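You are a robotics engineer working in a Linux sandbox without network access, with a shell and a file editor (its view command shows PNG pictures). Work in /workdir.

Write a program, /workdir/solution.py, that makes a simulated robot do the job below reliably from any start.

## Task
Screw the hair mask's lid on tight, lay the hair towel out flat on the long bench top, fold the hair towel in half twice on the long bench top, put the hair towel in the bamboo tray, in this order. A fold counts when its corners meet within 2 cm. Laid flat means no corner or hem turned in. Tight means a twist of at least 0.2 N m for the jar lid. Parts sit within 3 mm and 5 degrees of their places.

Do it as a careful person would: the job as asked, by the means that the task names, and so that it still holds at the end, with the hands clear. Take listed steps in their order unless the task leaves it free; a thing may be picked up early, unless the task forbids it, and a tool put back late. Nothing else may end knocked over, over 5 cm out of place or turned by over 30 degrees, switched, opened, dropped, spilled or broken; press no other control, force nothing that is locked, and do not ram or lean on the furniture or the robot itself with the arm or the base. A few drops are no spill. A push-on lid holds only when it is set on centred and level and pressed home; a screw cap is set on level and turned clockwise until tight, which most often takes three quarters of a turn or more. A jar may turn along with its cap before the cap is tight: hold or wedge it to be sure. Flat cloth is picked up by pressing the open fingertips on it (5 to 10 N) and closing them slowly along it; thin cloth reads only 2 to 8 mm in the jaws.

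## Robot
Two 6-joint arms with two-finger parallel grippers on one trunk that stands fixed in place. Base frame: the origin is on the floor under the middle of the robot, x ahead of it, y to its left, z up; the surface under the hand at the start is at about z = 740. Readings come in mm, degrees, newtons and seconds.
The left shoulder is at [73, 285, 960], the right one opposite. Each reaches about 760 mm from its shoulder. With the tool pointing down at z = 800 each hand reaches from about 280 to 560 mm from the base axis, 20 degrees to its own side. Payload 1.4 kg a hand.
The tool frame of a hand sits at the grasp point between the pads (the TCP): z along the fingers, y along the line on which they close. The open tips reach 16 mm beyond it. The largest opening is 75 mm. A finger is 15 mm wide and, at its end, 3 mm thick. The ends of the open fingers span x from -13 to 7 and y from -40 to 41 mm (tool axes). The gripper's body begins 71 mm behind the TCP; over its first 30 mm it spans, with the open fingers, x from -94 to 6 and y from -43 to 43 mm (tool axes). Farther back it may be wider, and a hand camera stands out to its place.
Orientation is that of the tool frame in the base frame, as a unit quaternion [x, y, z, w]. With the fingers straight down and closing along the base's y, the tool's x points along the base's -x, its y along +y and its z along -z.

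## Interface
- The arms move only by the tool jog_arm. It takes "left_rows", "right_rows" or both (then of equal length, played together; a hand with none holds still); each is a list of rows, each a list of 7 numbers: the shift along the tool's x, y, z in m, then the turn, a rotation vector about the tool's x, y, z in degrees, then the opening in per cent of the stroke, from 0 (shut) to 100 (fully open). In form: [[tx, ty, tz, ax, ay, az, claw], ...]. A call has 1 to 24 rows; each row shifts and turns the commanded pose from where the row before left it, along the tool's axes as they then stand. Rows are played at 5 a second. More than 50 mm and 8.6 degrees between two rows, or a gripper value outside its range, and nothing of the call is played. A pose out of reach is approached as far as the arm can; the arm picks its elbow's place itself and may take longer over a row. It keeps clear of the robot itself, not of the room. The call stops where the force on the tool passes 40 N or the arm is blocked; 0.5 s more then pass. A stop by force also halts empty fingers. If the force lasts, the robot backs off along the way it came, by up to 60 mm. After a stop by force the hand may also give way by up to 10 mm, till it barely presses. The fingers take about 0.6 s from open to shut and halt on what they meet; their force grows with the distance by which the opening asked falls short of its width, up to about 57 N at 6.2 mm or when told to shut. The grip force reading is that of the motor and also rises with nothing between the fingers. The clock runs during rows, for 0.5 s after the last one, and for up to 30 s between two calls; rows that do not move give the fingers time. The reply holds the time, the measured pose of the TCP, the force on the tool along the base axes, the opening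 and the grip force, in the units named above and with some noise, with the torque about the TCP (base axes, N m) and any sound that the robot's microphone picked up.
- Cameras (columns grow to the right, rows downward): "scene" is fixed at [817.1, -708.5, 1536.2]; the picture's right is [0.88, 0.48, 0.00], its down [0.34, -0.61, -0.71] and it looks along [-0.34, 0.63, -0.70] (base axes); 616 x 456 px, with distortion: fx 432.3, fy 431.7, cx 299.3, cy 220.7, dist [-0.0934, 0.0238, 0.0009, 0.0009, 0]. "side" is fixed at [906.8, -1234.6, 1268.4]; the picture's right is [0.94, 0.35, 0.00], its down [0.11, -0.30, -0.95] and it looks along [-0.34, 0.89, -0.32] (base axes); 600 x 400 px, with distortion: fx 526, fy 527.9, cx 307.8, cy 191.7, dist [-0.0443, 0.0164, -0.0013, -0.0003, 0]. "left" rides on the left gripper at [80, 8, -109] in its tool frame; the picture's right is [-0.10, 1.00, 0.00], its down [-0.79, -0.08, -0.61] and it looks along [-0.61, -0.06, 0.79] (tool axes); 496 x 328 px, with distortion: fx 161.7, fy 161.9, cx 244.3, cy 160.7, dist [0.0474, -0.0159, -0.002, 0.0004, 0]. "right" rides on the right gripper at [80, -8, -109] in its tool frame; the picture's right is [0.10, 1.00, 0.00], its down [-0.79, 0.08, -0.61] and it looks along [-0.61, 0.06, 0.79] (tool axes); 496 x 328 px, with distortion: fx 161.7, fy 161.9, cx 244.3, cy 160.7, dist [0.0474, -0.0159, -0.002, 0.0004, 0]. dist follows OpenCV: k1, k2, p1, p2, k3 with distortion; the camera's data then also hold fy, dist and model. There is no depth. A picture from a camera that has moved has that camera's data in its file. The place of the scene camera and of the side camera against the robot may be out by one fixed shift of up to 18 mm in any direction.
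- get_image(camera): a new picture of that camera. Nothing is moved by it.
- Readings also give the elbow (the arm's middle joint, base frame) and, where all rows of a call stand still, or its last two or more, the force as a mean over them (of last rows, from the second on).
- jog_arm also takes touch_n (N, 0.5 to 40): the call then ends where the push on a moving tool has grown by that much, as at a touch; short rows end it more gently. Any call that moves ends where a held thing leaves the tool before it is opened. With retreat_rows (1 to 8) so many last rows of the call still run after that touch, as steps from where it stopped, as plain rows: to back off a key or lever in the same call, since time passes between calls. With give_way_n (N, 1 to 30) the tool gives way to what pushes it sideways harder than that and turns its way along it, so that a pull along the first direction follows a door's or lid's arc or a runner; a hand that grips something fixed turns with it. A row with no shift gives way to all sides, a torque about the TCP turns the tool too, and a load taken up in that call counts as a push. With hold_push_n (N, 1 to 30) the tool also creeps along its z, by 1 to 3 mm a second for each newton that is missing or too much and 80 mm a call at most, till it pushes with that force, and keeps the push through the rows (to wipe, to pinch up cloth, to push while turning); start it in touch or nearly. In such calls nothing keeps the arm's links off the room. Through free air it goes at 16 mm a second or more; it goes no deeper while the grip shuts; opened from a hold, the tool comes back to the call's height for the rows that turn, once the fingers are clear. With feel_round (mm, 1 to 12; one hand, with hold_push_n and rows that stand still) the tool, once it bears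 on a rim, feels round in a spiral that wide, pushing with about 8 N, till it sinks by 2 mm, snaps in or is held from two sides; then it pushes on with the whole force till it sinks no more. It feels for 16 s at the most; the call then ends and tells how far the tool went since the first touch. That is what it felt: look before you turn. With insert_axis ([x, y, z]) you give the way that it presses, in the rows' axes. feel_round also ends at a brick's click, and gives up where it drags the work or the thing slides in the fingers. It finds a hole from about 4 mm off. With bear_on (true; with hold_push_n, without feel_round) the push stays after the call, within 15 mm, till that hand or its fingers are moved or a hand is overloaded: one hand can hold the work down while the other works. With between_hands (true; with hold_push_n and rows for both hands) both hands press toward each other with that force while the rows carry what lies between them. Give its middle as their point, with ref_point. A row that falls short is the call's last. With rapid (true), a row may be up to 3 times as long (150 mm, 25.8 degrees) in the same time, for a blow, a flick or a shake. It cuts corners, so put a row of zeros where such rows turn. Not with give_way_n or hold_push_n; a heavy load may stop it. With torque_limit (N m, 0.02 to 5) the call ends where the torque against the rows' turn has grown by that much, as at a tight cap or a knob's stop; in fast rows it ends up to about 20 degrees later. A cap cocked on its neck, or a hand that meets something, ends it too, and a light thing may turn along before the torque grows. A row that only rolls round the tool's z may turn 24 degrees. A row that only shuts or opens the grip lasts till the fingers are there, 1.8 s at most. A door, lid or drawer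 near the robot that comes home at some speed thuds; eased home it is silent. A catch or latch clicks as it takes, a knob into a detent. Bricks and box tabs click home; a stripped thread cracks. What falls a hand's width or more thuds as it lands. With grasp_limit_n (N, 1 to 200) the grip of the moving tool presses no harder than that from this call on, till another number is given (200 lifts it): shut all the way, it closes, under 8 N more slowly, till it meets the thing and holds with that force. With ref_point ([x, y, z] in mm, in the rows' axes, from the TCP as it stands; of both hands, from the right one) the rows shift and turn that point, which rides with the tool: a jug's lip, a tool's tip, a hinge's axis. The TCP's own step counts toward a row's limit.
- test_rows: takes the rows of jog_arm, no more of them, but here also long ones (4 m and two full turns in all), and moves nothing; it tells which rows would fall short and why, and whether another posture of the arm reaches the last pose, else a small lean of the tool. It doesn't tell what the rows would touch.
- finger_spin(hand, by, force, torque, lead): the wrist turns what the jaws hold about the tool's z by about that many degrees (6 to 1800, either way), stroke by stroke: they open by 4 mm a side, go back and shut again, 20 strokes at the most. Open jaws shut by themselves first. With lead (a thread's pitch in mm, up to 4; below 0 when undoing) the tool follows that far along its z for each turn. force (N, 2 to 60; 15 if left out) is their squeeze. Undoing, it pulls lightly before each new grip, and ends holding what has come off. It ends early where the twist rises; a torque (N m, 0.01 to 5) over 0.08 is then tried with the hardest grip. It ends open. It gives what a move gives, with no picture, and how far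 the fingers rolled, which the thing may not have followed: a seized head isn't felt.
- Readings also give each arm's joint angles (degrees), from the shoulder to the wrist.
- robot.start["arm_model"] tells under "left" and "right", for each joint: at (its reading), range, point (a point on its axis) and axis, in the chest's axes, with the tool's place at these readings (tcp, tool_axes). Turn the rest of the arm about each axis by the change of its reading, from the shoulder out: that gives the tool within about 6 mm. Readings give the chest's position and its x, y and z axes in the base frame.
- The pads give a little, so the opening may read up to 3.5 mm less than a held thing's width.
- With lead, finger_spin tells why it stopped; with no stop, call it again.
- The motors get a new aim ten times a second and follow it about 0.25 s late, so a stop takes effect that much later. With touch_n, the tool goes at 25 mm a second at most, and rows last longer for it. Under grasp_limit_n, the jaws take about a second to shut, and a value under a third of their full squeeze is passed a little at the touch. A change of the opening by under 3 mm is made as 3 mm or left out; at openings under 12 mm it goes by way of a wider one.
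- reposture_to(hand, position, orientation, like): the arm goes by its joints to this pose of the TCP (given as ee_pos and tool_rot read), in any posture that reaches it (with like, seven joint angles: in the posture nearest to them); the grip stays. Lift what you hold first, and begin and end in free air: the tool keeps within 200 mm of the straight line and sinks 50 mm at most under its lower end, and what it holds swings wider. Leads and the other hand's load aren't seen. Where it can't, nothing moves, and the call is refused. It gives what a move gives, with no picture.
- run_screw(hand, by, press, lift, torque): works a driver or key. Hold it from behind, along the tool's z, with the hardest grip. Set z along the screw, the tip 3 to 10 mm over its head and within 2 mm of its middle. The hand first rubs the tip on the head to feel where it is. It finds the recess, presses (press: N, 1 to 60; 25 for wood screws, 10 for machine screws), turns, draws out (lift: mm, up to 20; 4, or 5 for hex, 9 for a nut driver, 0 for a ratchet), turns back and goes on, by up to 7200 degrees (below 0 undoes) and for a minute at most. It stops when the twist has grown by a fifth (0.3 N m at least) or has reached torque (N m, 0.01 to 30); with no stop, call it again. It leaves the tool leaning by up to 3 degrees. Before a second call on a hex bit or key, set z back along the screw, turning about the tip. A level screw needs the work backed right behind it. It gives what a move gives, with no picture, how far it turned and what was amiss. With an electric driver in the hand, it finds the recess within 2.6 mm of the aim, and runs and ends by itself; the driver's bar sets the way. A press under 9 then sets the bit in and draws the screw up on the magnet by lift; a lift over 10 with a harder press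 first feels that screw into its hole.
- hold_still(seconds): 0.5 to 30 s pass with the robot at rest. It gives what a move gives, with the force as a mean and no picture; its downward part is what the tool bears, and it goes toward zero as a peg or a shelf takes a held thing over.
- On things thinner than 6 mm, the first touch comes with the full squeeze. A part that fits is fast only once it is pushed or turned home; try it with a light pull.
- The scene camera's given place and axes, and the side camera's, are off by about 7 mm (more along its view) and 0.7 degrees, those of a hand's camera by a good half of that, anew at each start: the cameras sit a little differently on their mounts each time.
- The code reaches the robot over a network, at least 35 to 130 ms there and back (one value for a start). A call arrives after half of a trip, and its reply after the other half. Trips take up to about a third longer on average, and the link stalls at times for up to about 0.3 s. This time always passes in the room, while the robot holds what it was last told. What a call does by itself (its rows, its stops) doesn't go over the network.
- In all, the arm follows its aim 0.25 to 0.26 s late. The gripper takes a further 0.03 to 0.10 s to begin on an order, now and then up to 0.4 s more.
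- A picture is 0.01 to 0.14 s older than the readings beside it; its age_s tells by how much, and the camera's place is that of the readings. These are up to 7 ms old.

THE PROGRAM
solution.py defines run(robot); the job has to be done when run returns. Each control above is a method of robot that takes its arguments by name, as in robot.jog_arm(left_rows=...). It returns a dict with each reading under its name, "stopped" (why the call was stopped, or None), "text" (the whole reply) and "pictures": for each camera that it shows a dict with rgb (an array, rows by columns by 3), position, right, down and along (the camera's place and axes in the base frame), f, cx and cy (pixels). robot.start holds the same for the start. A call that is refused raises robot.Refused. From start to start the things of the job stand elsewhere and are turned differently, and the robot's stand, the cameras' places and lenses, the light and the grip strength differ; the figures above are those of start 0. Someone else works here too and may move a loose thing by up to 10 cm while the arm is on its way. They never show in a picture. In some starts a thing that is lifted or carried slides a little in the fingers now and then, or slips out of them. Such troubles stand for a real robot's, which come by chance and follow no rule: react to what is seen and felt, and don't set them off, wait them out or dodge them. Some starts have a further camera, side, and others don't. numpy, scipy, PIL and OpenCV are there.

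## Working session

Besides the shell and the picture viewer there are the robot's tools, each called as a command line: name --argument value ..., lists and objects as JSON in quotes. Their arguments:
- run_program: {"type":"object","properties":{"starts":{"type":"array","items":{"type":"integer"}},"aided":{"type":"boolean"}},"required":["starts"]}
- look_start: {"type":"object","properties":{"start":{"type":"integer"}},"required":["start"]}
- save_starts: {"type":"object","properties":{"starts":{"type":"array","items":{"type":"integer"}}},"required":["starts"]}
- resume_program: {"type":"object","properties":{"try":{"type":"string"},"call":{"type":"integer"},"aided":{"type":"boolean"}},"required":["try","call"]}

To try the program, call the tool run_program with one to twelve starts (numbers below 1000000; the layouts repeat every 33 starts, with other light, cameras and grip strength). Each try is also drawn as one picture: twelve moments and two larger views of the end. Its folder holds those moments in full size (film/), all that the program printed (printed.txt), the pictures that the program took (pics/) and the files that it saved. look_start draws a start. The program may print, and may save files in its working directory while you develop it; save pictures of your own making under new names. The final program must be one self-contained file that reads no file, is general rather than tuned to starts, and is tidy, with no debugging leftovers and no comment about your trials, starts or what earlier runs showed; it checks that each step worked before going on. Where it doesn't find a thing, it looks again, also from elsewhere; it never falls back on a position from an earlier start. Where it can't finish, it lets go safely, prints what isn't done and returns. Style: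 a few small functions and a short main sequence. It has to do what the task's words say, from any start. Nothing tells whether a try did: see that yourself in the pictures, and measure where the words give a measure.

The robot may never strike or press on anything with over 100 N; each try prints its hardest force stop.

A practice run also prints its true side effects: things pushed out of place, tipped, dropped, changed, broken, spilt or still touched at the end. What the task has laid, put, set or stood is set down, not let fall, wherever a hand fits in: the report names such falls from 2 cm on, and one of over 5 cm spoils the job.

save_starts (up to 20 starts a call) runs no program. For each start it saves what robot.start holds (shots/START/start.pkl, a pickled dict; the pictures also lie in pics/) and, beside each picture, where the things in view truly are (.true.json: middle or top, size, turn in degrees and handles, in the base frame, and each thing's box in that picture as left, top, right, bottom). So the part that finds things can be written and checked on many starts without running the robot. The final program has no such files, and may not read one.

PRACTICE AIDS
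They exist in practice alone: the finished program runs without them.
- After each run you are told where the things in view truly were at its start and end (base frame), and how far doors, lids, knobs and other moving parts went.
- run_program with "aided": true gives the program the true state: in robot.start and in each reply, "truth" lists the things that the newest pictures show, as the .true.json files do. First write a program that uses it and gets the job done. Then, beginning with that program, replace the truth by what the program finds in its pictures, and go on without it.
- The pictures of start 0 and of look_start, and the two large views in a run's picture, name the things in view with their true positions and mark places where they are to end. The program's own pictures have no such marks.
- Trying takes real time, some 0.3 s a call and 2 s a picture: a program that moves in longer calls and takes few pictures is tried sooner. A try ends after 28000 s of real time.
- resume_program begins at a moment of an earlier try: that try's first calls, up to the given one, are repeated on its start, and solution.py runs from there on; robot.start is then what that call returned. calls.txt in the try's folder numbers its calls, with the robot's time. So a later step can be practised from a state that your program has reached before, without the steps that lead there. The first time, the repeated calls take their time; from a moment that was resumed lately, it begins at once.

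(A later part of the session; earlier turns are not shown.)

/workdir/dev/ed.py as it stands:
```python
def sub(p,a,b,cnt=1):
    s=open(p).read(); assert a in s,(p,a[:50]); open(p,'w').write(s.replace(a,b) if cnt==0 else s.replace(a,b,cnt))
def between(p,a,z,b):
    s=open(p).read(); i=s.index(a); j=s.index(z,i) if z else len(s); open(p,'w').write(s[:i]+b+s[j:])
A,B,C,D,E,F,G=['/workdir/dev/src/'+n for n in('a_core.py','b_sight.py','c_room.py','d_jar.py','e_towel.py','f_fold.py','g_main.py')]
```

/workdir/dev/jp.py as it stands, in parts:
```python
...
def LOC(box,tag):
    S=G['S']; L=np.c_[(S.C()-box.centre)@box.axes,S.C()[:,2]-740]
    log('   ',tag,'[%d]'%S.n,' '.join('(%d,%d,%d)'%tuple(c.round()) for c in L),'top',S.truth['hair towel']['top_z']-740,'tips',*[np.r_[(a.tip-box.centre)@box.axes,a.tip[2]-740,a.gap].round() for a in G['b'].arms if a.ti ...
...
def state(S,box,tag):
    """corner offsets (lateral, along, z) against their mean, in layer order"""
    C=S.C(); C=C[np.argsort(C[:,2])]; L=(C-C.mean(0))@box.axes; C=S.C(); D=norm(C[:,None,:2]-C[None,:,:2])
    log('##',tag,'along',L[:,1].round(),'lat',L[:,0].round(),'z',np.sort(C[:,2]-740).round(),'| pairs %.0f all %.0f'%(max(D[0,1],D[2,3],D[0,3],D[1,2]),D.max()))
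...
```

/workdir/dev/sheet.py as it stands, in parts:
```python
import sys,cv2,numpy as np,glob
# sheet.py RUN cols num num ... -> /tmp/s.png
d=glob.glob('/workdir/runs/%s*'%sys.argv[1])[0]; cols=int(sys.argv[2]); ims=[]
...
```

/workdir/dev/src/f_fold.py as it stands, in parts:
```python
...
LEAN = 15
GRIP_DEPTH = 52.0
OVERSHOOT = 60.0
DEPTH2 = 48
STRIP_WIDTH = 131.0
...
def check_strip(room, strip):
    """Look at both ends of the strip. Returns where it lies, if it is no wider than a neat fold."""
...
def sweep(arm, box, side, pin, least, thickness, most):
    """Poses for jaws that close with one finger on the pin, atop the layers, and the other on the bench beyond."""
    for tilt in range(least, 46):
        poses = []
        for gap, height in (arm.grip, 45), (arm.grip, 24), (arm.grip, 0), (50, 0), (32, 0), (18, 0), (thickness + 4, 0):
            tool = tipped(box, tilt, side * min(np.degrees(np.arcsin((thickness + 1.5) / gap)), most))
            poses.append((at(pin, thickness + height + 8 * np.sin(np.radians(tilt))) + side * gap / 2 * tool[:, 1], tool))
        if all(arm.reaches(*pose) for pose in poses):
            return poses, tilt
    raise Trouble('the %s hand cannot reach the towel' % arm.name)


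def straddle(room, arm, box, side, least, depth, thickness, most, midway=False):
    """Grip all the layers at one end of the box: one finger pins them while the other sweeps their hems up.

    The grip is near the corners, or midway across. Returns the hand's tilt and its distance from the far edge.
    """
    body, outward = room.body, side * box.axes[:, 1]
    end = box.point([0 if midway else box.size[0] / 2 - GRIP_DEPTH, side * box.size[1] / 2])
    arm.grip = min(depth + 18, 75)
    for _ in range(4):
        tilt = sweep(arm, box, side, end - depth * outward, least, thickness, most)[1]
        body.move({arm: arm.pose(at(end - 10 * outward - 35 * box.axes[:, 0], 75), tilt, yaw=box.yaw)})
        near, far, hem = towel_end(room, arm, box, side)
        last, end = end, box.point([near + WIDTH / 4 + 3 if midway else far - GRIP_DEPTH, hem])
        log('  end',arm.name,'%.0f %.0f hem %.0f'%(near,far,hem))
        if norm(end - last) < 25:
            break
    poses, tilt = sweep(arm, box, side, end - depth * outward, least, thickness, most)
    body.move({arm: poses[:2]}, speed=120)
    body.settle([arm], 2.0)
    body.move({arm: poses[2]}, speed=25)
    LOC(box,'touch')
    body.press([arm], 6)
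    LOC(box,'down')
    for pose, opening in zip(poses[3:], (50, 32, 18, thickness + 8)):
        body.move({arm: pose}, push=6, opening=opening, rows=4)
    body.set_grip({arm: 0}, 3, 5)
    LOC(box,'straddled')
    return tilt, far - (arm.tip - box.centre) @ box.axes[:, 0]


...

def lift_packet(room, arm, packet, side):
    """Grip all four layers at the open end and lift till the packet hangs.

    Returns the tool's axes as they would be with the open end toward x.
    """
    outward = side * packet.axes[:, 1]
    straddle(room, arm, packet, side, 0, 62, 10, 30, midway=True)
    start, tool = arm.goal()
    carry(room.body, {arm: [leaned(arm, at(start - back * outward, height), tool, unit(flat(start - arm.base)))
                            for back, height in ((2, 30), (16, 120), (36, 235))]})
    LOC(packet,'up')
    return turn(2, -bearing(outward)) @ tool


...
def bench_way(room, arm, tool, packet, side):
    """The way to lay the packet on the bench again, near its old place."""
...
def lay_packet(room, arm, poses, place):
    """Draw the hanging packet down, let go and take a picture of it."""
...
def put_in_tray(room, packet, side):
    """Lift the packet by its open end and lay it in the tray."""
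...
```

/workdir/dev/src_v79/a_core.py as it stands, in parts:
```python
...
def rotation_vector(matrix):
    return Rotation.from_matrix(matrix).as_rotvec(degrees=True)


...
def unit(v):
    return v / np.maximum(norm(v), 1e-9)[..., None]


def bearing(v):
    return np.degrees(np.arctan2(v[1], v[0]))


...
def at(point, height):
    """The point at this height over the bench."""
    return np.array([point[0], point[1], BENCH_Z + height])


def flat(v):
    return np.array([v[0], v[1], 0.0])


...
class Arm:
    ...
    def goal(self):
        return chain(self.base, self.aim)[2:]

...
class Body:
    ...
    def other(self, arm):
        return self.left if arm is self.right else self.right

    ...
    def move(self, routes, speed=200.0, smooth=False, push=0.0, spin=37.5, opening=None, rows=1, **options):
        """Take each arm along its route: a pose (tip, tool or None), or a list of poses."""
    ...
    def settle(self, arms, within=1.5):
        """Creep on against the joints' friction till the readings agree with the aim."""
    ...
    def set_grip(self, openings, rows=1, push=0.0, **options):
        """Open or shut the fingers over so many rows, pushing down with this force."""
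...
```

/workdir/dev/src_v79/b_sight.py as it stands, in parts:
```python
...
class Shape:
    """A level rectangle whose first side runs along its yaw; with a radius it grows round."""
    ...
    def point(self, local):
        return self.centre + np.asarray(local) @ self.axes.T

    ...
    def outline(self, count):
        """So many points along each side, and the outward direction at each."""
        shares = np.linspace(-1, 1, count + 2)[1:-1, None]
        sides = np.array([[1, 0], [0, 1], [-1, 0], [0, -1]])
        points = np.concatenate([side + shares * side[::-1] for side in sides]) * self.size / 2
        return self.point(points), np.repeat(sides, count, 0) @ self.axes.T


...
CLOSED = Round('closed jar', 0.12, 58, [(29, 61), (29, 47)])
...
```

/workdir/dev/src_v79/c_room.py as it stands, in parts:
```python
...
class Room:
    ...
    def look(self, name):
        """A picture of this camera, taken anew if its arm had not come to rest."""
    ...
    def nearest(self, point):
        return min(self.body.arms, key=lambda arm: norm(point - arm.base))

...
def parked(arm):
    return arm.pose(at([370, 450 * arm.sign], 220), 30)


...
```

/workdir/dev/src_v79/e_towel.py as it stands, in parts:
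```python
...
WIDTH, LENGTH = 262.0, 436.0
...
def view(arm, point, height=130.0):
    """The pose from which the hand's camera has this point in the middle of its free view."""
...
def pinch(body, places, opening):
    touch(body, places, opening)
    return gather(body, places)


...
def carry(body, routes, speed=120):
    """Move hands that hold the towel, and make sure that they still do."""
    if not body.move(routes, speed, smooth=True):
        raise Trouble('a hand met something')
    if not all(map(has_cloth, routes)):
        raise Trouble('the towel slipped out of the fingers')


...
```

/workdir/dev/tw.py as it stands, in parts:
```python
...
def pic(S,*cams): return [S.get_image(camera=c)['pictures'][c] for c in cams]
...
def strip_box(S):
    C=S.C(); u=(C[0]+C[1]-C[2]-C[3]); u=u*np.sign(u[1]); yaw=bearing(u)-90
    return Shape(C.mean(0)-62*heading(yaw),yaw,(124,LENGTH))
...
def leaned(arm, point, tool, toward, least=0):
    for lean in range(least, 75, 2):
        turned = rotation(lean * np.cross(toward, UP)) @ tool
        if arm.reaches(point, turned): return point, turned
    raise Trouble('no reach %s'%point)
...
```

```bash
cd /workdir; grep -h "^ *touch \[\|straddled\|on the bench \[\|in the tray \[\|after the second fold \[\|  up \[" runs/063_start44/log.txt | tail -9 | cut -c1-150; echo;  grep -h "^ *touch \[\|straddled\|on the bench \[\|in the tray \[\|after the second fold \[\|  up \[" runs/063_start47/log.txt | tail -9 | cut -c1-150; grep -h "^ *touch \[\|straddled\|##" runs/071*/log.txt | cut -c1-150
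```

```text
    straddled [350] (65,65,15) (67,59,8) (51,84,57) (57,68,21) top 59.0 tips [16. 53. 12. 11.]
    up [351] (58,27,229) (61,21,222) (46,46,271) (52,30,236) top 274.0 tips [  9.  16. 228.  11.]
CHECK on the bench [141.9 232.2] dent 30 at [-18.1  -9. ] 5.1
    on the bench [357] (46,107,4) (49,94,3) (34,112,19) (40,111,8) top 33.0 tips [-10.  13. 198.  70.]
    touch [366] (74,110,4) (76,96,3) (62,114,19) (68,114,8) top 33.0 tips [21. 92.  7. 75.]
    straddled [373] (69,73,5) (70,68,7) (62,81,33) (66,79,11) top 53.0 tips [21. 63. 10. 13.]
    up [374] (67,36,219) (69,31,220) (59,42,247) (64,41,225) top 262.0 tips [ 19.  24. 225.  12.]
CHECK in the tray [144.7 234. ] dent 23 at [-21.6   6.4] 7.3
    in the tray [385] (44,95,8) (48,82,12) (22,105,20) (36,101,14) top 42.0 tips [  2.   1. 200.  70.]

    straddled [536] (48,65,7) (56,73,17) (52,72,28) (44,75,48) top 50.0 tips [12. 51. 12. 12.]
    up [537] (47,24,219) (54,33,229) (49,33,240) (41,36,259) top 259.0 tips [ 11.  12. 225.  12.]
CHECK on the bench [142.  235.4] dent 21 at [-12.2 -11.5] 5.7
    on the bench [543] (40,102,3) (45,109,7) (41,117,9) (37,101,23) top 33.0 tips [-14.  14. 193.  70.]
    touch [552] (63,108,3) (69,115,7) (66,122,9) (59,108,24) top 33.0 tips [21. 93.  8. 75.]
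    straddled [558] (63,79,9) (69,84,12) (66,87,13) (54,98,49) top 54.0 tips [22. 68.  9. 16.]
    up [559] (60,38,226) (66,42,229) (62,47,230) (50,57,265) top 268.0 tips [ 19.  28. 227.  15.]
CHECK in the tray [141.8 231.7] dent 8 at [-13.7   8.3] 6.7
    in the tray [570] (36,110,8) (41,115,12) (39,122,16) (31,106,27) top 39.0 tips
## V71 rep 0 along [  2.  -3.  12. -12.] lat [-7.  0.  1.  6.] z [ 3.  5.  9. 24.] | pairs 25 all 25
    touch [14] (60,119,3) (67,114,5) (67,128,10) (72,104,25) top 35.0 tips [20. 98.  9. 75.]
    straddled [21] (56,88,7) (60,91,19) (62,95,27) (58,95,53) top 54.0 tips [18. 73. 10. 13.]
##    released along [-6. -2. 10. -2.] lat [-3. -0. -0.  4.] z [ 3.  7.  6. 24.] | pairs 13 all 17
## V71 rep 1 along [-6. -1. 11. -3.] lat [-5. -1.  2.  4.] z [ 3.  8.  7. 24.] | pairs 14 all 18
    touch [41] (69,109,3) (73,114,8) (76,127,7) (77,111,25) top 30.0 tips [34. 99.  7. 75.]
    straddled [48] (71,81,7) (71,83,20) (73,86,18) (74,93,55) top 57.0 tips [35. 69.  9. 13.]
##    released along [-6. -2.  9. -1.] lat [-3.  0. -1.  4.] z [ 3.  7.  4. 24.] | pairs 12 all 16
## V71 rep 2 along [-7. -3. 11. -2.] lat [-5. -1.  1.  5.] z [ 3.  8.  6. 23.] | pairs 14 all 19
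    touch [69] (68,105,3) (73,109,8) (74,122,7) (78,107,25) top 36.0 tips [31. 97.  7. 75.]
    straddled [76] (62,74,8) (72,74,14) (74,79,20) (71,85,53) top 53.0 tips [33. 65. 10. 12.]
```

```bash
cd /workdir/dev; cp src/f_fold.py f_regrip.py; cp src_v79/f_fold.py src/f_fold.py; cat > _e.py <<'E'
from ed import *
sub(F,"def straddle(room, arm, box, side, least, depth, thickness, most, midway=False):","def straddle(room, arm, box, side, least, depth, thickness, most, out=None):")
sub(F,"[0 if midway else box.size[0] / 2 - GRIP_DEPTH,","[out - WIDTH / 4 if out else box.size[0] / 2 - GRIP_DEPTH,")
sub(F,"near + WIDTH / 4 + 3 if midway else far - GRIP_DEPTH","near + out if out else far - GRIP_DEPTH")
sub(F,"def lift_packet(room, arm, packet, side):","def lift_packet(room, arm, packet, side, out=74):")
sub(F,"10, 30, midway=True)","10, 30, out)")
E
python _e.py; cat > pk.py <<'E'
from tw import *
def packet(S,room,b):
    G['b']=b; room.places={CLOSED:np.array([250,-560,740.])}; room.slack=30
    a=b.left; a.grip=75; pic(S,'left','right'); C=S.C(); c=np.array(S.truth['hair towel']['centre'])
    box=Shape(c,bearing(C.mean(0)-c)-62,(131,218))
    b.move({b.right:parked(b.right),a:view(a,box.centre,200)})
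    box=outline(room,[room.look(a.name)],box)[0]; state(S,box,'start'); return a,box
def even(room,arm,box,side,out=100,pull=30,high=30):
    b=room.body; o=side*box.axes[:,1]
    straddle(room,arm,box,side,0,62,10,30,out)
    start,tool=arm.goal(); tw_=unit(flat(start-arm.base))
    def way(*st): return {arm:[leaned(arm,at(start+x*o,h),tool,tw_) for x,h in st]}
    carry(b,way((0,high),(pull-15,max(36,high/2)),(pull,20)),100); LOC(box,'over')
    b.move(way((pull+13,20)),60,opening=40,rows=8); b.move(way((pull+27,20)),60,opening=70,rows=3)
    place=Shape(box.centre+pull*o,box.yaw,(131,218))
    b.move({arm:way((pull+27,110))[arm]+[view(arm,place.centre,200)]},speed=120)
    return outline(room,[room.look(arm.name)],place)[0]
E
cat > ../solution.py <<'E'
import sys; sys.path.insert(0,'/workdir/dev')
from pk import *
@guard
def run(S,room,b):
    a,box=packet(S,room,b)
    for i in range(2):
        box=even(room,a,box,1,pull=10); state(S,box,'even %d'%i)
E
```

```text
(no output)
```

resume_program --try "runs/063_start47" --call 316 --aided true

```text
start 47: the program ran to its end; ended at 516 s after 46 calls; force stops 0; side effects: none; picture: runs/081_start47/film.png
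truly, at the start (base frame, mm): hair mask jar middle [458.0, -316.0, 768.0], turned -129.0 degrees; jar lid middle [313.0, -406.0, 752.0], turned 141.0 degrees; hair towel middle [648.0, -372.0, 758.0], its own corners [[640.0, -240.0, 752.0], [741.0, -302.0, 743.0], [776.0, -395.0, 753.0], [557.0, -466.0, 743.0]], 34% lying open; long bench top top [635.0, 135.0, 740.0], turned -90.0 degrees; towel basket top [465.0, 351.0, 745.0], turned -91.0 degrees; jar board middle [336.0, -303.0, 744.0], turned -110.0 degrees
truly, at the end (base frame, mm): hair mask jar middle [272.0, -527.0, 768.0], turned -73.0 degrees; jar lid middle [272.0, -527.0, 792.0], turned 122.0 degrees; hair towel middle [455.0, -60.0, 753.0], its own corners [[490.0, 6.0, 743.0], [488.0, 39.0, 745.0], [486.0, 44.0, 743.0], [480.0, 46.0, 773.0]], 26% lying open; long bench top top [635.0, 135.0, 740.0], turned -90.0 degrees; towel basket top [465.0, 351.0, 745.0], turned -91.0 degrees; jar board middle [336.0, -303.0, 744.0], turned -110.0 degrees; bamboo tray middle [465.0, 351.0, 755.0], turned -91.0 degrees
```

```bash
cd /workdir; grep -v sway runs/081*/log.txt | cut -c1-170
```

```text
## start along [ 1. -1.  8. -7.] lat [ 1.  4.  1. -6.] z [ 3.  8. 14. 22.] | pairs 16 all 16
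  end left -66 69 hem 123
    touch [14] (60,122,3) (63,120,8) (61,129,13) (55,112,23) top 45.0 tips [36. 95. 11. 75.]
    down [15] (60,122,3) (63,120,8) (62,128,13) (56,111,23) top 45.0 tips [35. 96.  8. 75.]
   STOP 18 stopped in row 6 (left hand): the held thing left the tool; the commanded pose i
    straddled [21] (57,85,4) (59,87,15) (59,91,22) (51,100,46) top 48.0 tips [35. 73.  9. 12.]
    over [22] (53,86,10) (56,90,21) (56,93,28) (48,102,53) top 54.0 tips [34. 77. 16. 11.]
## even 0 along [-11.  -1.   6.   6.] lat [-2.  5.  2. -5.] z [ 3.  4.  5. 32.] | pairs 17 all 17
  end left -71 80 hem 111
    touch [34] (56,97,3) (63,104,5) (61,111,6) (56,108,34) top 39.0 tips [29. 86. 10. 75.]
    down [35] (56,97,3) (63,104,5) (61,110,6) (55,107,35) top 39.0 tips [29. 87.  7. 75.]
   STOP 38 stopped in row 6 (left hand): the held thing left the tool; the commanded pose i
    straddled [41] (56,66,4) (58,69,11) (63,72,11) (56,89,56) top 59.0 tips [29. 57.  9. 14.]
    over [42] (54,71,9) (56,75,17) (59,77,16) (52,94,62) top 64.0 tips [28. 63. 17. 14.]
## even 1 along [-28.  10.   5.  13.] lat [-4.  3.  3. -2.] z [ 3.  3.  5. 33.] | pairs 41 all 41
```

resume_program --try "runs/078_start48" --call 332 --aided true

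```text
start 48: the program ran to its end; ended at 578 s after 40 calls; force stops 0; side effects: none; picture: runs/082_start48/film.png
truly, at the start (base frame, mm): hair mask jar middle [346.0, -396.0, 773.0], turned 82.0 degrees; jar lid middle [397.0, -480.0, 747.0], turned -69.0 degrees; hair towel middle [619.0, -405.0, 760.0], its own corners [[562.0, -298.0, 743.0], [685.0, -320.0, 743.0], [686.0, -334.0, 762.0], [594.0, -508.0, 743.0]], 28% lying open; long bench top top [635.0, 135.0, 740.0], turned -90.0 degrees; towel basket top [464.0, 283.0, 745.0], turned -72.0 degrees; jar board middle [326.0, -295.0, 744.0], turned -94.0 degrees; bamboo tray middle [464.0, 283.0, 755.0], turned -72.0 degrees
truly, at the end (base frame, mm): hair mask jar middle [279.0, -525.0, 768.0], turned 163.0 degrees; jar lid middle [279.0, -525.0, 792.0], turned -159.0 degrees; hair towel middle [451.0, -94.0, 754.0], its own corners [[485.0, 9.0, 749.0], [486.0, -23.0, 743.0], [476.0, 1.0, 785.0], [481.0, 13.0, 750.0]], 26% lying open; long bench top top [635.0, 135.0, 740.0], turned -90.0 degrees; towel basket top [464.0, 283.0, 745.0], turned -72.0 degrees; jar board middle [326.0, -295.0, 744.0], turned -94.0 degrees; bamboo tray middle [464.0, 283.0, 755.0], turned -72.0 degrees
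```

```bash
cd /workdir; grep -v sway runs/082*/log.txt | cut -c1-170
```

```text
## start along [  8.   6.   8. -22.] lat [ 3.  6.  0. -9.] z [ 3.  9. 15. 23.] | pairs 33 all 33
  end left -83 58 hem 145
    touch [14] (56,148,9) (53,151,3) (40,120,23) (50,150,15) top 35.0 tips [ 18. 119.   9.  75.]
    down [15] (56,148,9) (53,151,3) (39,120,22) (50,149,15) top 35.0 tips [ 18. 120.   4.  75.]
    straddled [20] (50,108,12) (43,110,3) (32,110,35) (46,112,21) top 46.0 tips [15. 93.  7. 12.]
    over [21] (47,112,19) (38,116,7) (28,116,42) (42,117,27) top 50.0 tips [ 15. 100.  16.  12.]
## even 0 along [-7.  5. 11. -9.] lat [ 1.  5.  2. -8.] z [ 3.  4.  7. 37.] | pairs 22 all 22
  end left -70 79 hem 119
    touch [29] (68,117,5) (63,105,3) (55,101,37) (64,123,8) top 41.0 tips [32. 93. 10. 74.]
    down [30] (68,117,6) (63,105,3) (54,100,37) (63,122,9) top 40.0 tips [32. 94.  4. 74.]
    straddled [35] (66,80,11) (61,77,4) (55,87,48) (63,83,12) top 54.0 tips [30. 67.  7. 15.]
    over [36] (63,81,20) (58,78,14) (51,89,57) (60,84,21) top 62.0 tips [30. 70. 19. 14.]
## even 1 along [-23.   8.  13.   2.] lat [-1.  5.  2. -6.] z [ 3.  9. 10. 45.] | pairs 32 all 36
```

```bash
cd /workdir/dev; cat >> pk.py <<'E'
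def hang(room,arm,box,out):
    poses,place=bench_way(room,arm,lift_packet(room,arm,box,1,out),box,1)
    return outline(room,[lay_packet(room,arm,poses,place)],place)[0]
def tray(S,room,box):
    try: put_in_tray(room,box,1)
    except Trouble as e: log('## trouble',e)
    state(S,Shape(room.tray.centre,room.tray.yaw-90+180*(np.cos(np.radians(room.tray.yaw))<0),(131,218)),'tray')
E
cat > ../solution.py <<'E'
import sys; sys.path.insert(0,'/workdir/dev')
from pk import *
@guard
def run(S,room,b):
    a,box=packet(S,room,b)
    for i in range(2):
        box=hang(room,a,box,95); state(S,box,'even %d'%i)
    tray(S,room,box)
E
```

```text
(no output)
```

resume_program --try "runs/078_start48" --call 332 --aided true

```text
start 48: the program ran to its end; ended at 653 s after 75 calls; force stops 0; side effects: none; picture: runs/083_start48/film.png
truly, at the start (base frame, mm): hair mask jar middle [346.0, -396.0, 773.0], turned 82.0 degrees; jar lid middle [397.0, -480.0, 747.0], turned -69.0 degrees; hair towel middle [619.0, -405.0, 760.0], its own corners [[562.0, -298.0, 743.0], [685.0, -320.0, 743.0], [686.0, -334.0, 762.0], [594.0, -508.0, 743.0]], 28% lying open; long bench top top [635.0, 135.0, 740.0], turned -90.0 degrees; towel basket top [464.0, 283.0, 745.0], turned -72.0 degrees; jar board middle [326.0, -295.0, 744.0], turned -94.0 degrees; bamboo tray middle [464.0, 283.0, 755.0], turned -72.0 degrees
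truly, at the end (base frame, mm): hair mask jar middle [279.0, -525.0, 768.0], turned 163.0 degrees; jar lid middle [279.0, -525.0, 792.0], turned -159.0 degrees; hair towel middle [471.0, 289.0, 758.0], its own corners [[590.0, 267.0, 750.0], [579.0, 261.0, 748.0], [572.0, 275.0, 766.0], [594.0, 268.0, 755.0]], 27% lying open; long bench top top [635.0, 135.0, 740.0], turned -90.0 degrees; towel basket top [464.0, 283.0, 745.0], turned -72.0 degrees; bamboo tray middle [464.0, 283.0, 755.0], turned -72.0 degrees; jar board middle [326.0, -295.0, 744.0], turned -94.0 degrees
```

```bash
cd /workdir; grep -v sway runs/083*/log.txt | cut -c1-170
```

```text
## start along [  8.   6.   8. -22.] lat [ 3.  6.  0. -9.] z [ 3.  9. 15. 23.] | pairs 33 all 33
  end left -81 59 hem 141
    touch [14] (58,144,9) (55,146,3) (41,115,26) (53,146,15) top 35.0 tips [ 13. 116.   9.  75.]
    down [15] (58,144,9) (55,146,3) (40,114,26) (52,145,15) top 35.0 tips [ 13. 117.   4.  75.]
    straddled [20] (50,103,10) (48,103,3) (32,108,36) (47,109,20) top 44.0 tips [10. 89.  7. 12.]
    up [21] (51,69,228) (48,65,217) (33,74,253) (48,74,238) top 254.0 tips [ 12.  54. 228.  12.]
    over [25] (36,69,21) (31,64,7) (18,74,47) (33,74,32) top 51.0 tips [ 0. 56. 19. 12.]
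## even 0 along [  5.   6.   7. -18.] lat [  2.   4.   4. -10.] z [ 3.  8. 14. 22.] | pairs 28 all 28
  end left -66 77 hem 118
    touch [33] (71,121,8) (70,119,3) (57,96,22) (71,121,14) top 34.0 tips [31. 93.  9. 74.]
    down [34] (71,121,8) (70,119,3) (56,96,22) (71,121,14) top 34.0 tips [31. 93.  4. 75.]
    straddled [39] (65,77,14) (60,78,3) (54,83,39) (67,83,19) top 50.0 tips [27. 65.  9. 12.]
    up [40] (68,40,233) (60,41,218) (56,45,258) (68,45,239) top 264.0 tips [ 28.  28. 232.  12.]
    over [46] (41,65,27) (29,73,9) (28,71,51) (41,70,32) top 57.0 tips [ 2. 54. 22. 11.]
## even 1 along [ 0. -2.  8. -6.] lat [ 2.  2.  5. -9.] z [ 3.  8. 11. 35.] | pairs 20 all 20
tray err [-9.6  1.  -0.7] was [-1.8  1.  -0.4]
  end left -64 89 hem 110
    touch [56] (73,105,8) (72,108,3) (60,100,34) (76,116,12) top 36.0 tips [10. 83. 10. 75.]
    down [57] (73,105,9) (72,108,3) (60,100,36) (75,116,12) top 38.0 tips [11. 84.  5. 75.]
    straddled [62] (73,78,15) (63,82,3) (57,84,61) (72,87,18) top 61.0 tips [ 9. 59. 11. 13.]
    up [63] (73,39,230) (59,34,207) (56,46,276) (71,49,234) top 276.0 tips [  8.  22. 230.  12.]
tray err [-9.5 -1.7  0.5] was [-9.6  1.  -0.7]
    over [71] (57,77,30) (40,86,11) (37,71,80) (58,82,41) top 80.0 tips [ 0. 58. 23. 11.]
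tray err [-7.7  1.3 -0.9] was [-9.5 -1.7  0.5]
CHECK in the tray [156.6 229.9] dent 20 at [-1.5 25.7] 5.7
    in the tray [75] (57,124,10) (59,112,8) (43,109,26) (57,128,15) top 41.0 tips [  1.   3. 200.  70.]
    PAIRS 01 13 23 23 | 03 4 12 16 | all 23 open 0.27
## tray along [-7.  6. 10. -9.] lat [  5.   3.   3. -10.] z [ 8. 10. 15. 26.] | pairs 23 all 23
```

```bash
cd /workdir/dev; cat >> pk.py <<'E'
def strip_of(S,room,b):
    G['b']=b; room.places={CLOSED:np.array([250,-560,740.])}; room.slack=30
    pic(S,'left'); return check_strip(room,strip_box(S))
def midfold(S,room,strip,side=1,opening=56,end=150,x=0):
    b=room.body; arm=room.nearest(room.tray.centre); al=side*strip.axes[:,1]
    b.move({b.other(arm):parked(b.other(arm))})
    log('strip',strip.centre,strip.yaw); LOC(strip,'before')
    pinch(b,{arm:(strip.point([x,0]),strip.yaw,np.zeros(3))},opening); LOC(strip,'pinched')
    start,tool=arm.goal()
    def way(*st): return {arm:[leaned(arm,at(start+y*al,h),tool,-al,l) for y,h,l in st]}
    carry(b,way((0,60,0),(0,150,0),(-20,235,10),(end-290,235,20))); LOC(strip,'up'); log('lean',rotation_vector(arm.tool@tool.T)); pic(S,arm.name,'right')
    b.move(way((end-280,210,20),(end-180,175,30)),speed=100); LOC(strip,'touched'); pic(S,arm.name)
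    b.move(way((end-110,118,40),(end-30,42,45),(end,20,45)),speed=100); b.settle([arm]); LOC(strip,'over')
    b.set_grip({arm:30},4)
    b.move({arm:leaned(arm,arm.goal()[0]-60*arm.goal()[1][:,2],arm.goal()[1],-al)},speed=100)
    place=Shape(start+(end-95)*al,strip.yaw,(131,218))
    b.move({arm:view(arm,place.centre,200)})
    box=outline(room,[room.look(arm.name)],place)[0]; log('box',box.size,(box.centre-place.centre)@place.axes,box.yaw-place.yaw); LOC(box,'laid')
    return box
E
cat > ../solution.py <<'E'
import sys; sys.path.insert(0,'/workdir/dev')
from pk import *
@guard
def run(S,room,b):
    box=midfold(S,room,strip_of(S,room,b)); state(S,box,'midfold')
E
```

```text
(no output)
```

resume_program --try "runs/051_start13" --call 133 --aided true

```text
start 13: the program ran to its end; ended at 225 s after 28 calls; force stops 0; side effects: none; picture: runs/084_start13/film.png
truly, at the start (base frame, mm): hair mask jar middle [363.0, -487.0, 768.0], turned 156.0 degrees; jar lid middle [368.0, -353.0, 753.0], turned -7.0 degrees; hair towel middle [632.0, -355.0, 760.0], its own corners [[559.0, -262.0, 743.0], [686.0, -261.0, 743.0], [757.0, -326.0, 752.0], [597.0, -461.0, 750.0]], 28% lying open; long bench top top [635.0, 135.0, 740.0], turned -90.0 degrees; towel basket top [472.0, 290.0, 745.0], turned -104.0 degrees; jar board middle [343.0, -277.0, 744.0], turned -111.0 degrees; bamboo tray middle [472.0, 290.0, 755.0], turned -104.0 degrees
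truly, at the end (base frame, mm): hair mask jar middle [363.0, -487.0, 768.0], turned 156.0 degrees; jar lid middle [368.0, -354.0, 753.0], turned -7.0 degrees; hair towel middle [477.0, -88.0, 752.0], its own corners [[546.0, -192.0, 743.0], [558.0, -144.0, 746.0], [568.0, -174.0, 753.0], [548.0, -198.0, 748.0]], 27% lying open; long bench top top [635.0, 135.0, 740.0], turned -90.0 degrees; towel basket top [472.0, 290.0, 745.0], turned -104.0 degrees; jar board middle [343.0, -277.0, 744.0], turned -111.0 degrees; bamboo tray middle [472.0, 290.0, 755.0], turned -104.0 degrees
```

```bash
cd /workdir; grep -v sway runs/084*/log.txt | cut -c1-170; cat > dev/last.py <<'E'
import cv2,glob,numpy as np,sys
# last.py RUN n cols: the last n pictures -> /tmp/s.png
fs=sorted(glob.glob('/workdir/runs/%s*/pics/*.png'%sys.argv[1]),key=lambda f:int(f.split('/')[-1].split('_')[0])); n=int(sys.argv[2]); c=int(sys.argv[3]); ims=[]
for f in fs[-n:]:
    im=cv2.resize(cv2.imread(f),(496,328)); cv2.putText(im,f.split('/')[-1],(4,14),0,0.5,(0,255,255),1); ims.append(im)
while len(ims)%c: ims.append(0*ims[0])
cv2.imwrite('/tmp/s.png',np.vstack([np.hstack(ims[i:i+c]) for i in range(0,len(ims),c)]))
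E
python dev/last.py 084 4 2
```

```text
  strip end left -77 58 hem 212 width 134
  strip end right -65 66 hem -222 width 131
    the first fold [8] (58,219,3) (66,214,6) (60,-218,13) (64,-215,5) top 23.0 tips [  8. 182. 145.  22.] [   8. -190.  147.   22.]
    PAIRS 01 9 23 6 | 03 433 12 432 | all 436 open 0.51
strip [ 483.8 -146.6  740. ] 12.814512726347232
    before [9] (66,222,3) (73,218,6) (59,-214,13) (64,-211,5) top 23.0 tips [ 15. 187. 145.  22.]
pinch [('left', 7.2, 41)]
    pinched [14] (64,201,3) (70,196,6) (55,-205,14) (61,-202,6) top 33.0 tips [-1. -5. 11.  7.]
    up [15] (68,-137,5) (77,-126,19) (97,-157,39) (71,-153,9) top 234.0 tips [   4. -136.  226.    6.]
lean [-47.  -10.3   0.9]
    touched [18] (63,-119,3) (79,-72,6) (87,-103,13) (65,-126,8) top 177.0 tips [  1. -31. 166.   6.]
    over [24] (51,-58,3) (73,-14,6) (76,-45,13) (51,-64,8) top 39.0 tips [  1. 148.  25.   6.]
box [152.9 263.9] [ -0.5 -22.1] 1.466581824739194
    laid [28] (49,-92,3) (72,-49,6) (74,-80,13) (49,-99,8) top 35.0 tips [-31.  78. 200.  30.]
## midfold along [-12.  31. -19.  -0.] lat [-12.  11. -12.  13.] z [ 3.  6.  8. 13.] | pairs 49 all 55
```

View /tmp/s.png

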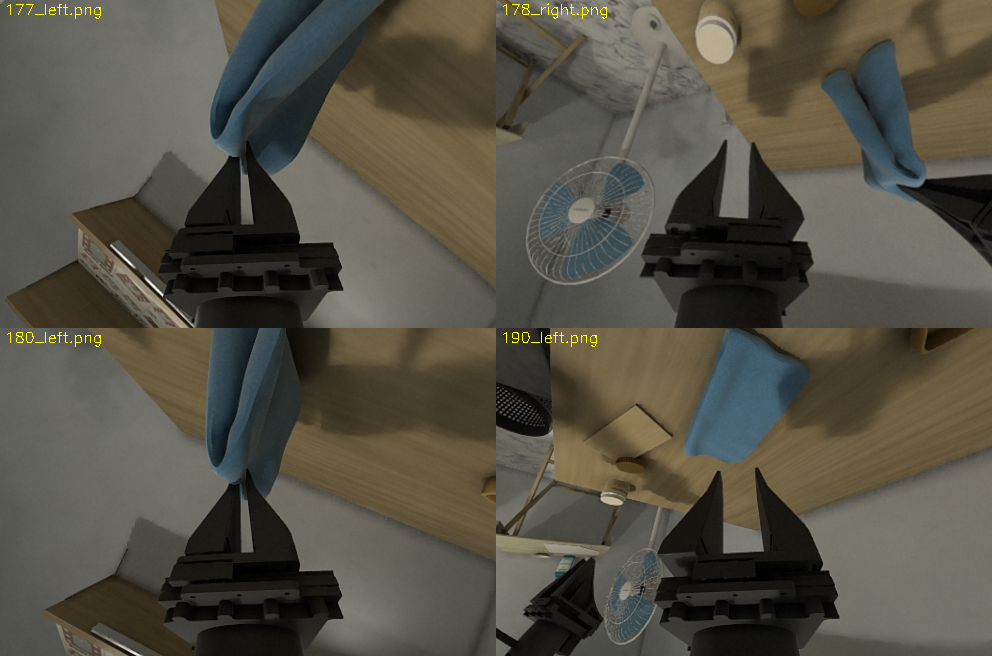

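```bash
cd /workdir/dev; python - <<'E'
from ed import *
p='pk.py'
sub(p,"carry(b,way((0,60,0),(0,150,0),(-20,235,10),(end-290,235,20)))","carry(b,way((0,60,0),(0,150,0),(-20,265,10),(end-320,265,20)))")
sub(p,"b.move(way((end-280,210,20),(end-180,175,30)),speed=100)","b.move(way((end-310,235,20),(end-190,185,30)),speed=100)")
E
```

```text
(no output)
```

resume_program --try "runs/051_start13" --call 133 --aided true

```text
start 13: the program ran to its end; ended at 233 s after 30 calls; force stops 0; side effects: none; picture: runs/085_start13/film.png
truly, at the start (base frame, mm): hair mask jar middle [363.0, -487.0, 768.0], turned 156.0 degrees; jar lid middle [368.0, -353.0, 753.0], turned -7.0 degrees; hair towel middle [632.0, -355.0, 760.0], its own corners [[559.0, -262.0, 743.0], [686.0, -261.0, 743.0], [757.0, -326.0, 752.0], [597.0, -461.0, 750.0]], 28% lying open; long bench top top [635.0, 135.0, 740.0], turned -90.0 degrees; towel basket top [472.0, 290.0, 745.0], turned -104.0 degrees; jar board middle [343.0, -277.0, 744.0], turned -111.0 degrees; bamboo tray middle [472.0, 290.0, 755.0], turned -104.0 degrees
truly, at the end (base frame, mm): hair mask jar middle [363.0, -487.0, 768.0], turned 156.0 degrees; jar lid middle [368.0, -354.0, 753.0], turned -7.0 degrees; hair towel middle [471.0, -92.0, 752.0], its own corners [[527.0, -198.0, 743.0], [532.0, -176.0, 743.0], [556.0, -188.0, 755.0], [544.0, -202.0, 750.0]], 28% lying open; long bench top top [635.0, 135.0, 740.0], turned -90.0 degrees; towel basket top [472.0, 290.0, 745.0], turned -104.0 degrees; jar board middle [343.0, -277.0, 744.0], turned -111.0 degrees; bamboo tray middle [472.0, 290.0, 755.0], turned -104.0 degrees
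```

```bash
cd /workdir; grep -v sway runs/085*/log.txt | cut -c1-170 | tail -n +7;python dev/last.py 085 4 2
```

```text
pinch [('left', 8.8, 41)]
    pinched [15] (65,197,3) (70,192,6) (55,-211,14) (61,-208,6) top 32.0 tips [ 0. -6. 11.  9.]
    up [17] (56,-174,30) (60,-166,42) (93,-192,63) (78,-185,37) top 257.0 tips [   4. -169.  255.    7.]
lean [-61.  -13.5   0.7]
    touched [20] (49,-113,3) (53,-91,3) (81,-98,10) (67,-115,5) top 182.0 tips [ -1. -39. 177.   7.]
    over [26] (31,-60,3) (40,-39,3) (60,-56,16) (46,-67,10) top 39.0 tips [  1. 149.  23.   7.]
box [161.2 259.3] [-10.7 -24. ] -3.7242360082075834
    laid [30] (47,-88,3) (56,-67,3) (77,-83,15) (63,-95,10) top 31.0 tips [-29.  76. 200.  30.]
## midfold along [ -5.  16. -12.   0.] lat [-14.  -5.   2.  17.] z [ 3.  3. 10. 15.] | pairs 27 all 31
```

View /tmp/s.png

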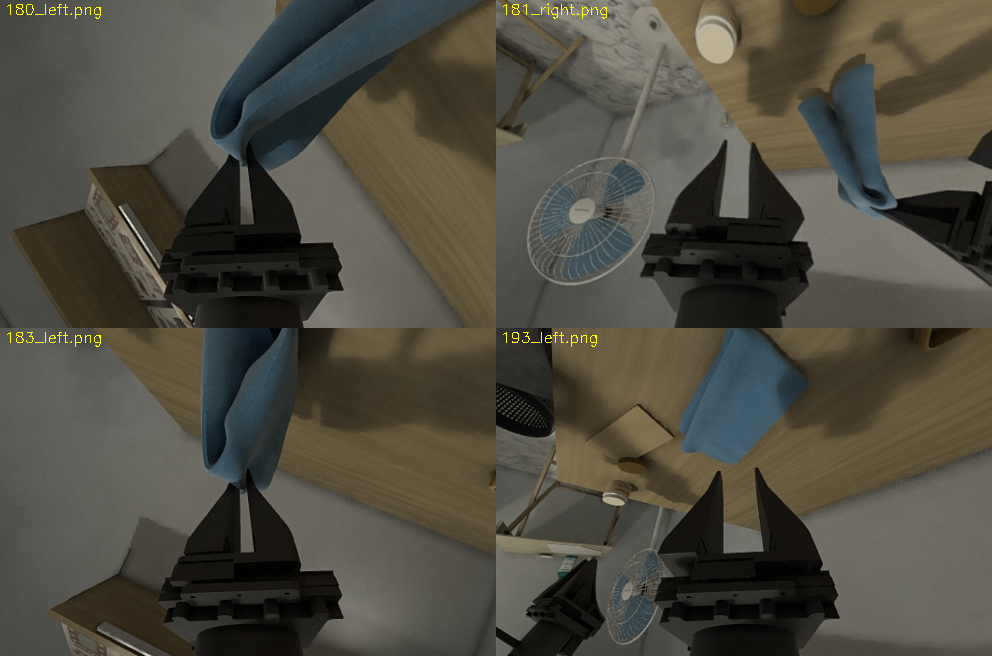

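```bash
cd /workdir/dev; cat > _e.py <<'E'
from ed import *
sub(F,"GRIP_DEPTH = 52.0\n","GRIP_DEPTH = 52.0\nFEED = 0\n")
sub(F,"poses.append((at(pin, thickness","poses.append((FEED * side * (arm.grip - gap) / (arm.grip - thickness - 4) * box.axes[:, 1] + at(pin, thickness")
E
python _e.py; cat > ../solution.py <<'E'
import sys; sys.path.insert(0,'/workdir/dev')
from pk import *
@guard
def run(S,room,b):
    a,box=packet(S,room,b); dv.FEED=40
    for i in range(2):
        box=hang(room,a,box,88); state(S,box,'even %d'%i)
E
```

```text
(no output)
```

resume_program --try "runs/078_start48" --call 332 --aided true

```text
start 48: the program ran to its end; ended at 608 s after 52 calls; force stops 0; side effects: none; picture: runs/086_start48/film.png
truly, at the start (base frame, mm): hair mask jar middle [346.0, -396.0, 773.0], turned 82.0 degrees; jar lid middle [397.0, -480.0, 747.0], turned -69.0 degrees; hair towel middle [619.0, -405.0, 760.0], its own corners [[562.0, -298.0, 743.0], [685.0, -320.0, 743.0], [686.0, -334.0, 762.0], [594.0, -508.0, 743.0]], 28% lying open; long bench top top [635.0, 135.0, 740.0], turned -90.0 degrees; towel basket top [464.0, 283.0, 745.0], turned -72.0 degrees; jar board middle [326.0, -295.0, 744.0], turned -94.0 degrees; bamboo tray middle [464.0, 283.0, 755.0], turned -72.0 degrees
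truly, at the end (base frame, mm): hair mask jar middle [279.0, -525.0, 768.0], turned 163.0 degrees; jar lid middle [279.0, -525.0, 792.0], turned -159.0 degrees; hair towel middle [379.0, -84.0, 753.0], its own corners [[404.0, 30.0, 748.0], [396.0, 24.0, 743.0], [393.0, 14.0, 777.0], [402.0, 33.0, 753.0]], 27% lying open; long bench top top [635.0, 135.0, 740.0], turned -90.0 degrees; towel basket top [464.0, 283.0, 745.0], turned -72.0 degrees; jar board middle [326.0, -295.0, 744.0], turned -94.0 degrees; bamboo tray middle [464.0, 283.0, 755.0], turned -72.0 degrees
```

```bash
cd /workdir; grep -v sway runs/086*/log.txt | cut -c1-170 ;python dev/last.py 086 4 2
```

```text
## start along [  8.   6.   8. -22.] lat [ 3.  6.  0. -9.] z [ 3.  9. 15. 23.] | pairs 33 all 33
  end left -81 59 hem 142
    touch [16] (58,144,9) (55,145,3) (41,115,24) (53,146,15) top 36.0 tips [  6. 117.   9.  75.]
    down [17] (58,144,9) (55,145,3) (40,115,22) (52,145,15) top 36.0 tips [  6. 117.   4.  75.]
    straddled [22] (55,135,14) (46,134,4) (40,128,32) (50,139,20) top 46.0 tips [  8. 119.  10.  12.]
    up [23] (56,108,233) (49,108,224) (42,101,252) (52,112,240) top 261.0 tips [  7.  91. 234.  12.]
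    over [26] (47,74,21) (39,73,11) (32,66,40) (43,78,28) top 53.0 tips [ 1. 56. 20. 12.]
## even 0 along [  6.   7.   5. -18.] lat [-1.  5.  5. -9.] z [ 3.  8. 14. 22.] | pairs 27 all 29
  end left -66 76 hem 115
    touch [34] (72,121,8) (66,119,3) (56,95,23) (71,119,14) top 36.0 tips [23. 90.  8. 75.]
    down [35] (72,121,8) (66,119,3) (56,94,23) (71,119,14) top 36.0 tips [23. 91.  4. 75.]
   STOP 38 stopped in row 6 (left hand): the held thing left the tool; the commanded pose i
    straddled [41] (68,115,14) (64,109,8) (51,114,41) (66,119,22) top 49.0 tips [25. 98.  8. 13.]
    up [42] (66,81,227) (63,76,220) (49,79,254) (65,84,235) top 256.0 tips [ 20.  63. 225.  12.]
    over [48] (46,75,23) (41,70,16) (29,75,51) (44,79,31) top 56.0 tips [ 0. 56. 20. 12.]
## even 1 along [-0.  3.  6. -9.] lat [-3.  7.  6. -9.] z [ 3.  8. 13. 37.] | pairs 21 all 21
```

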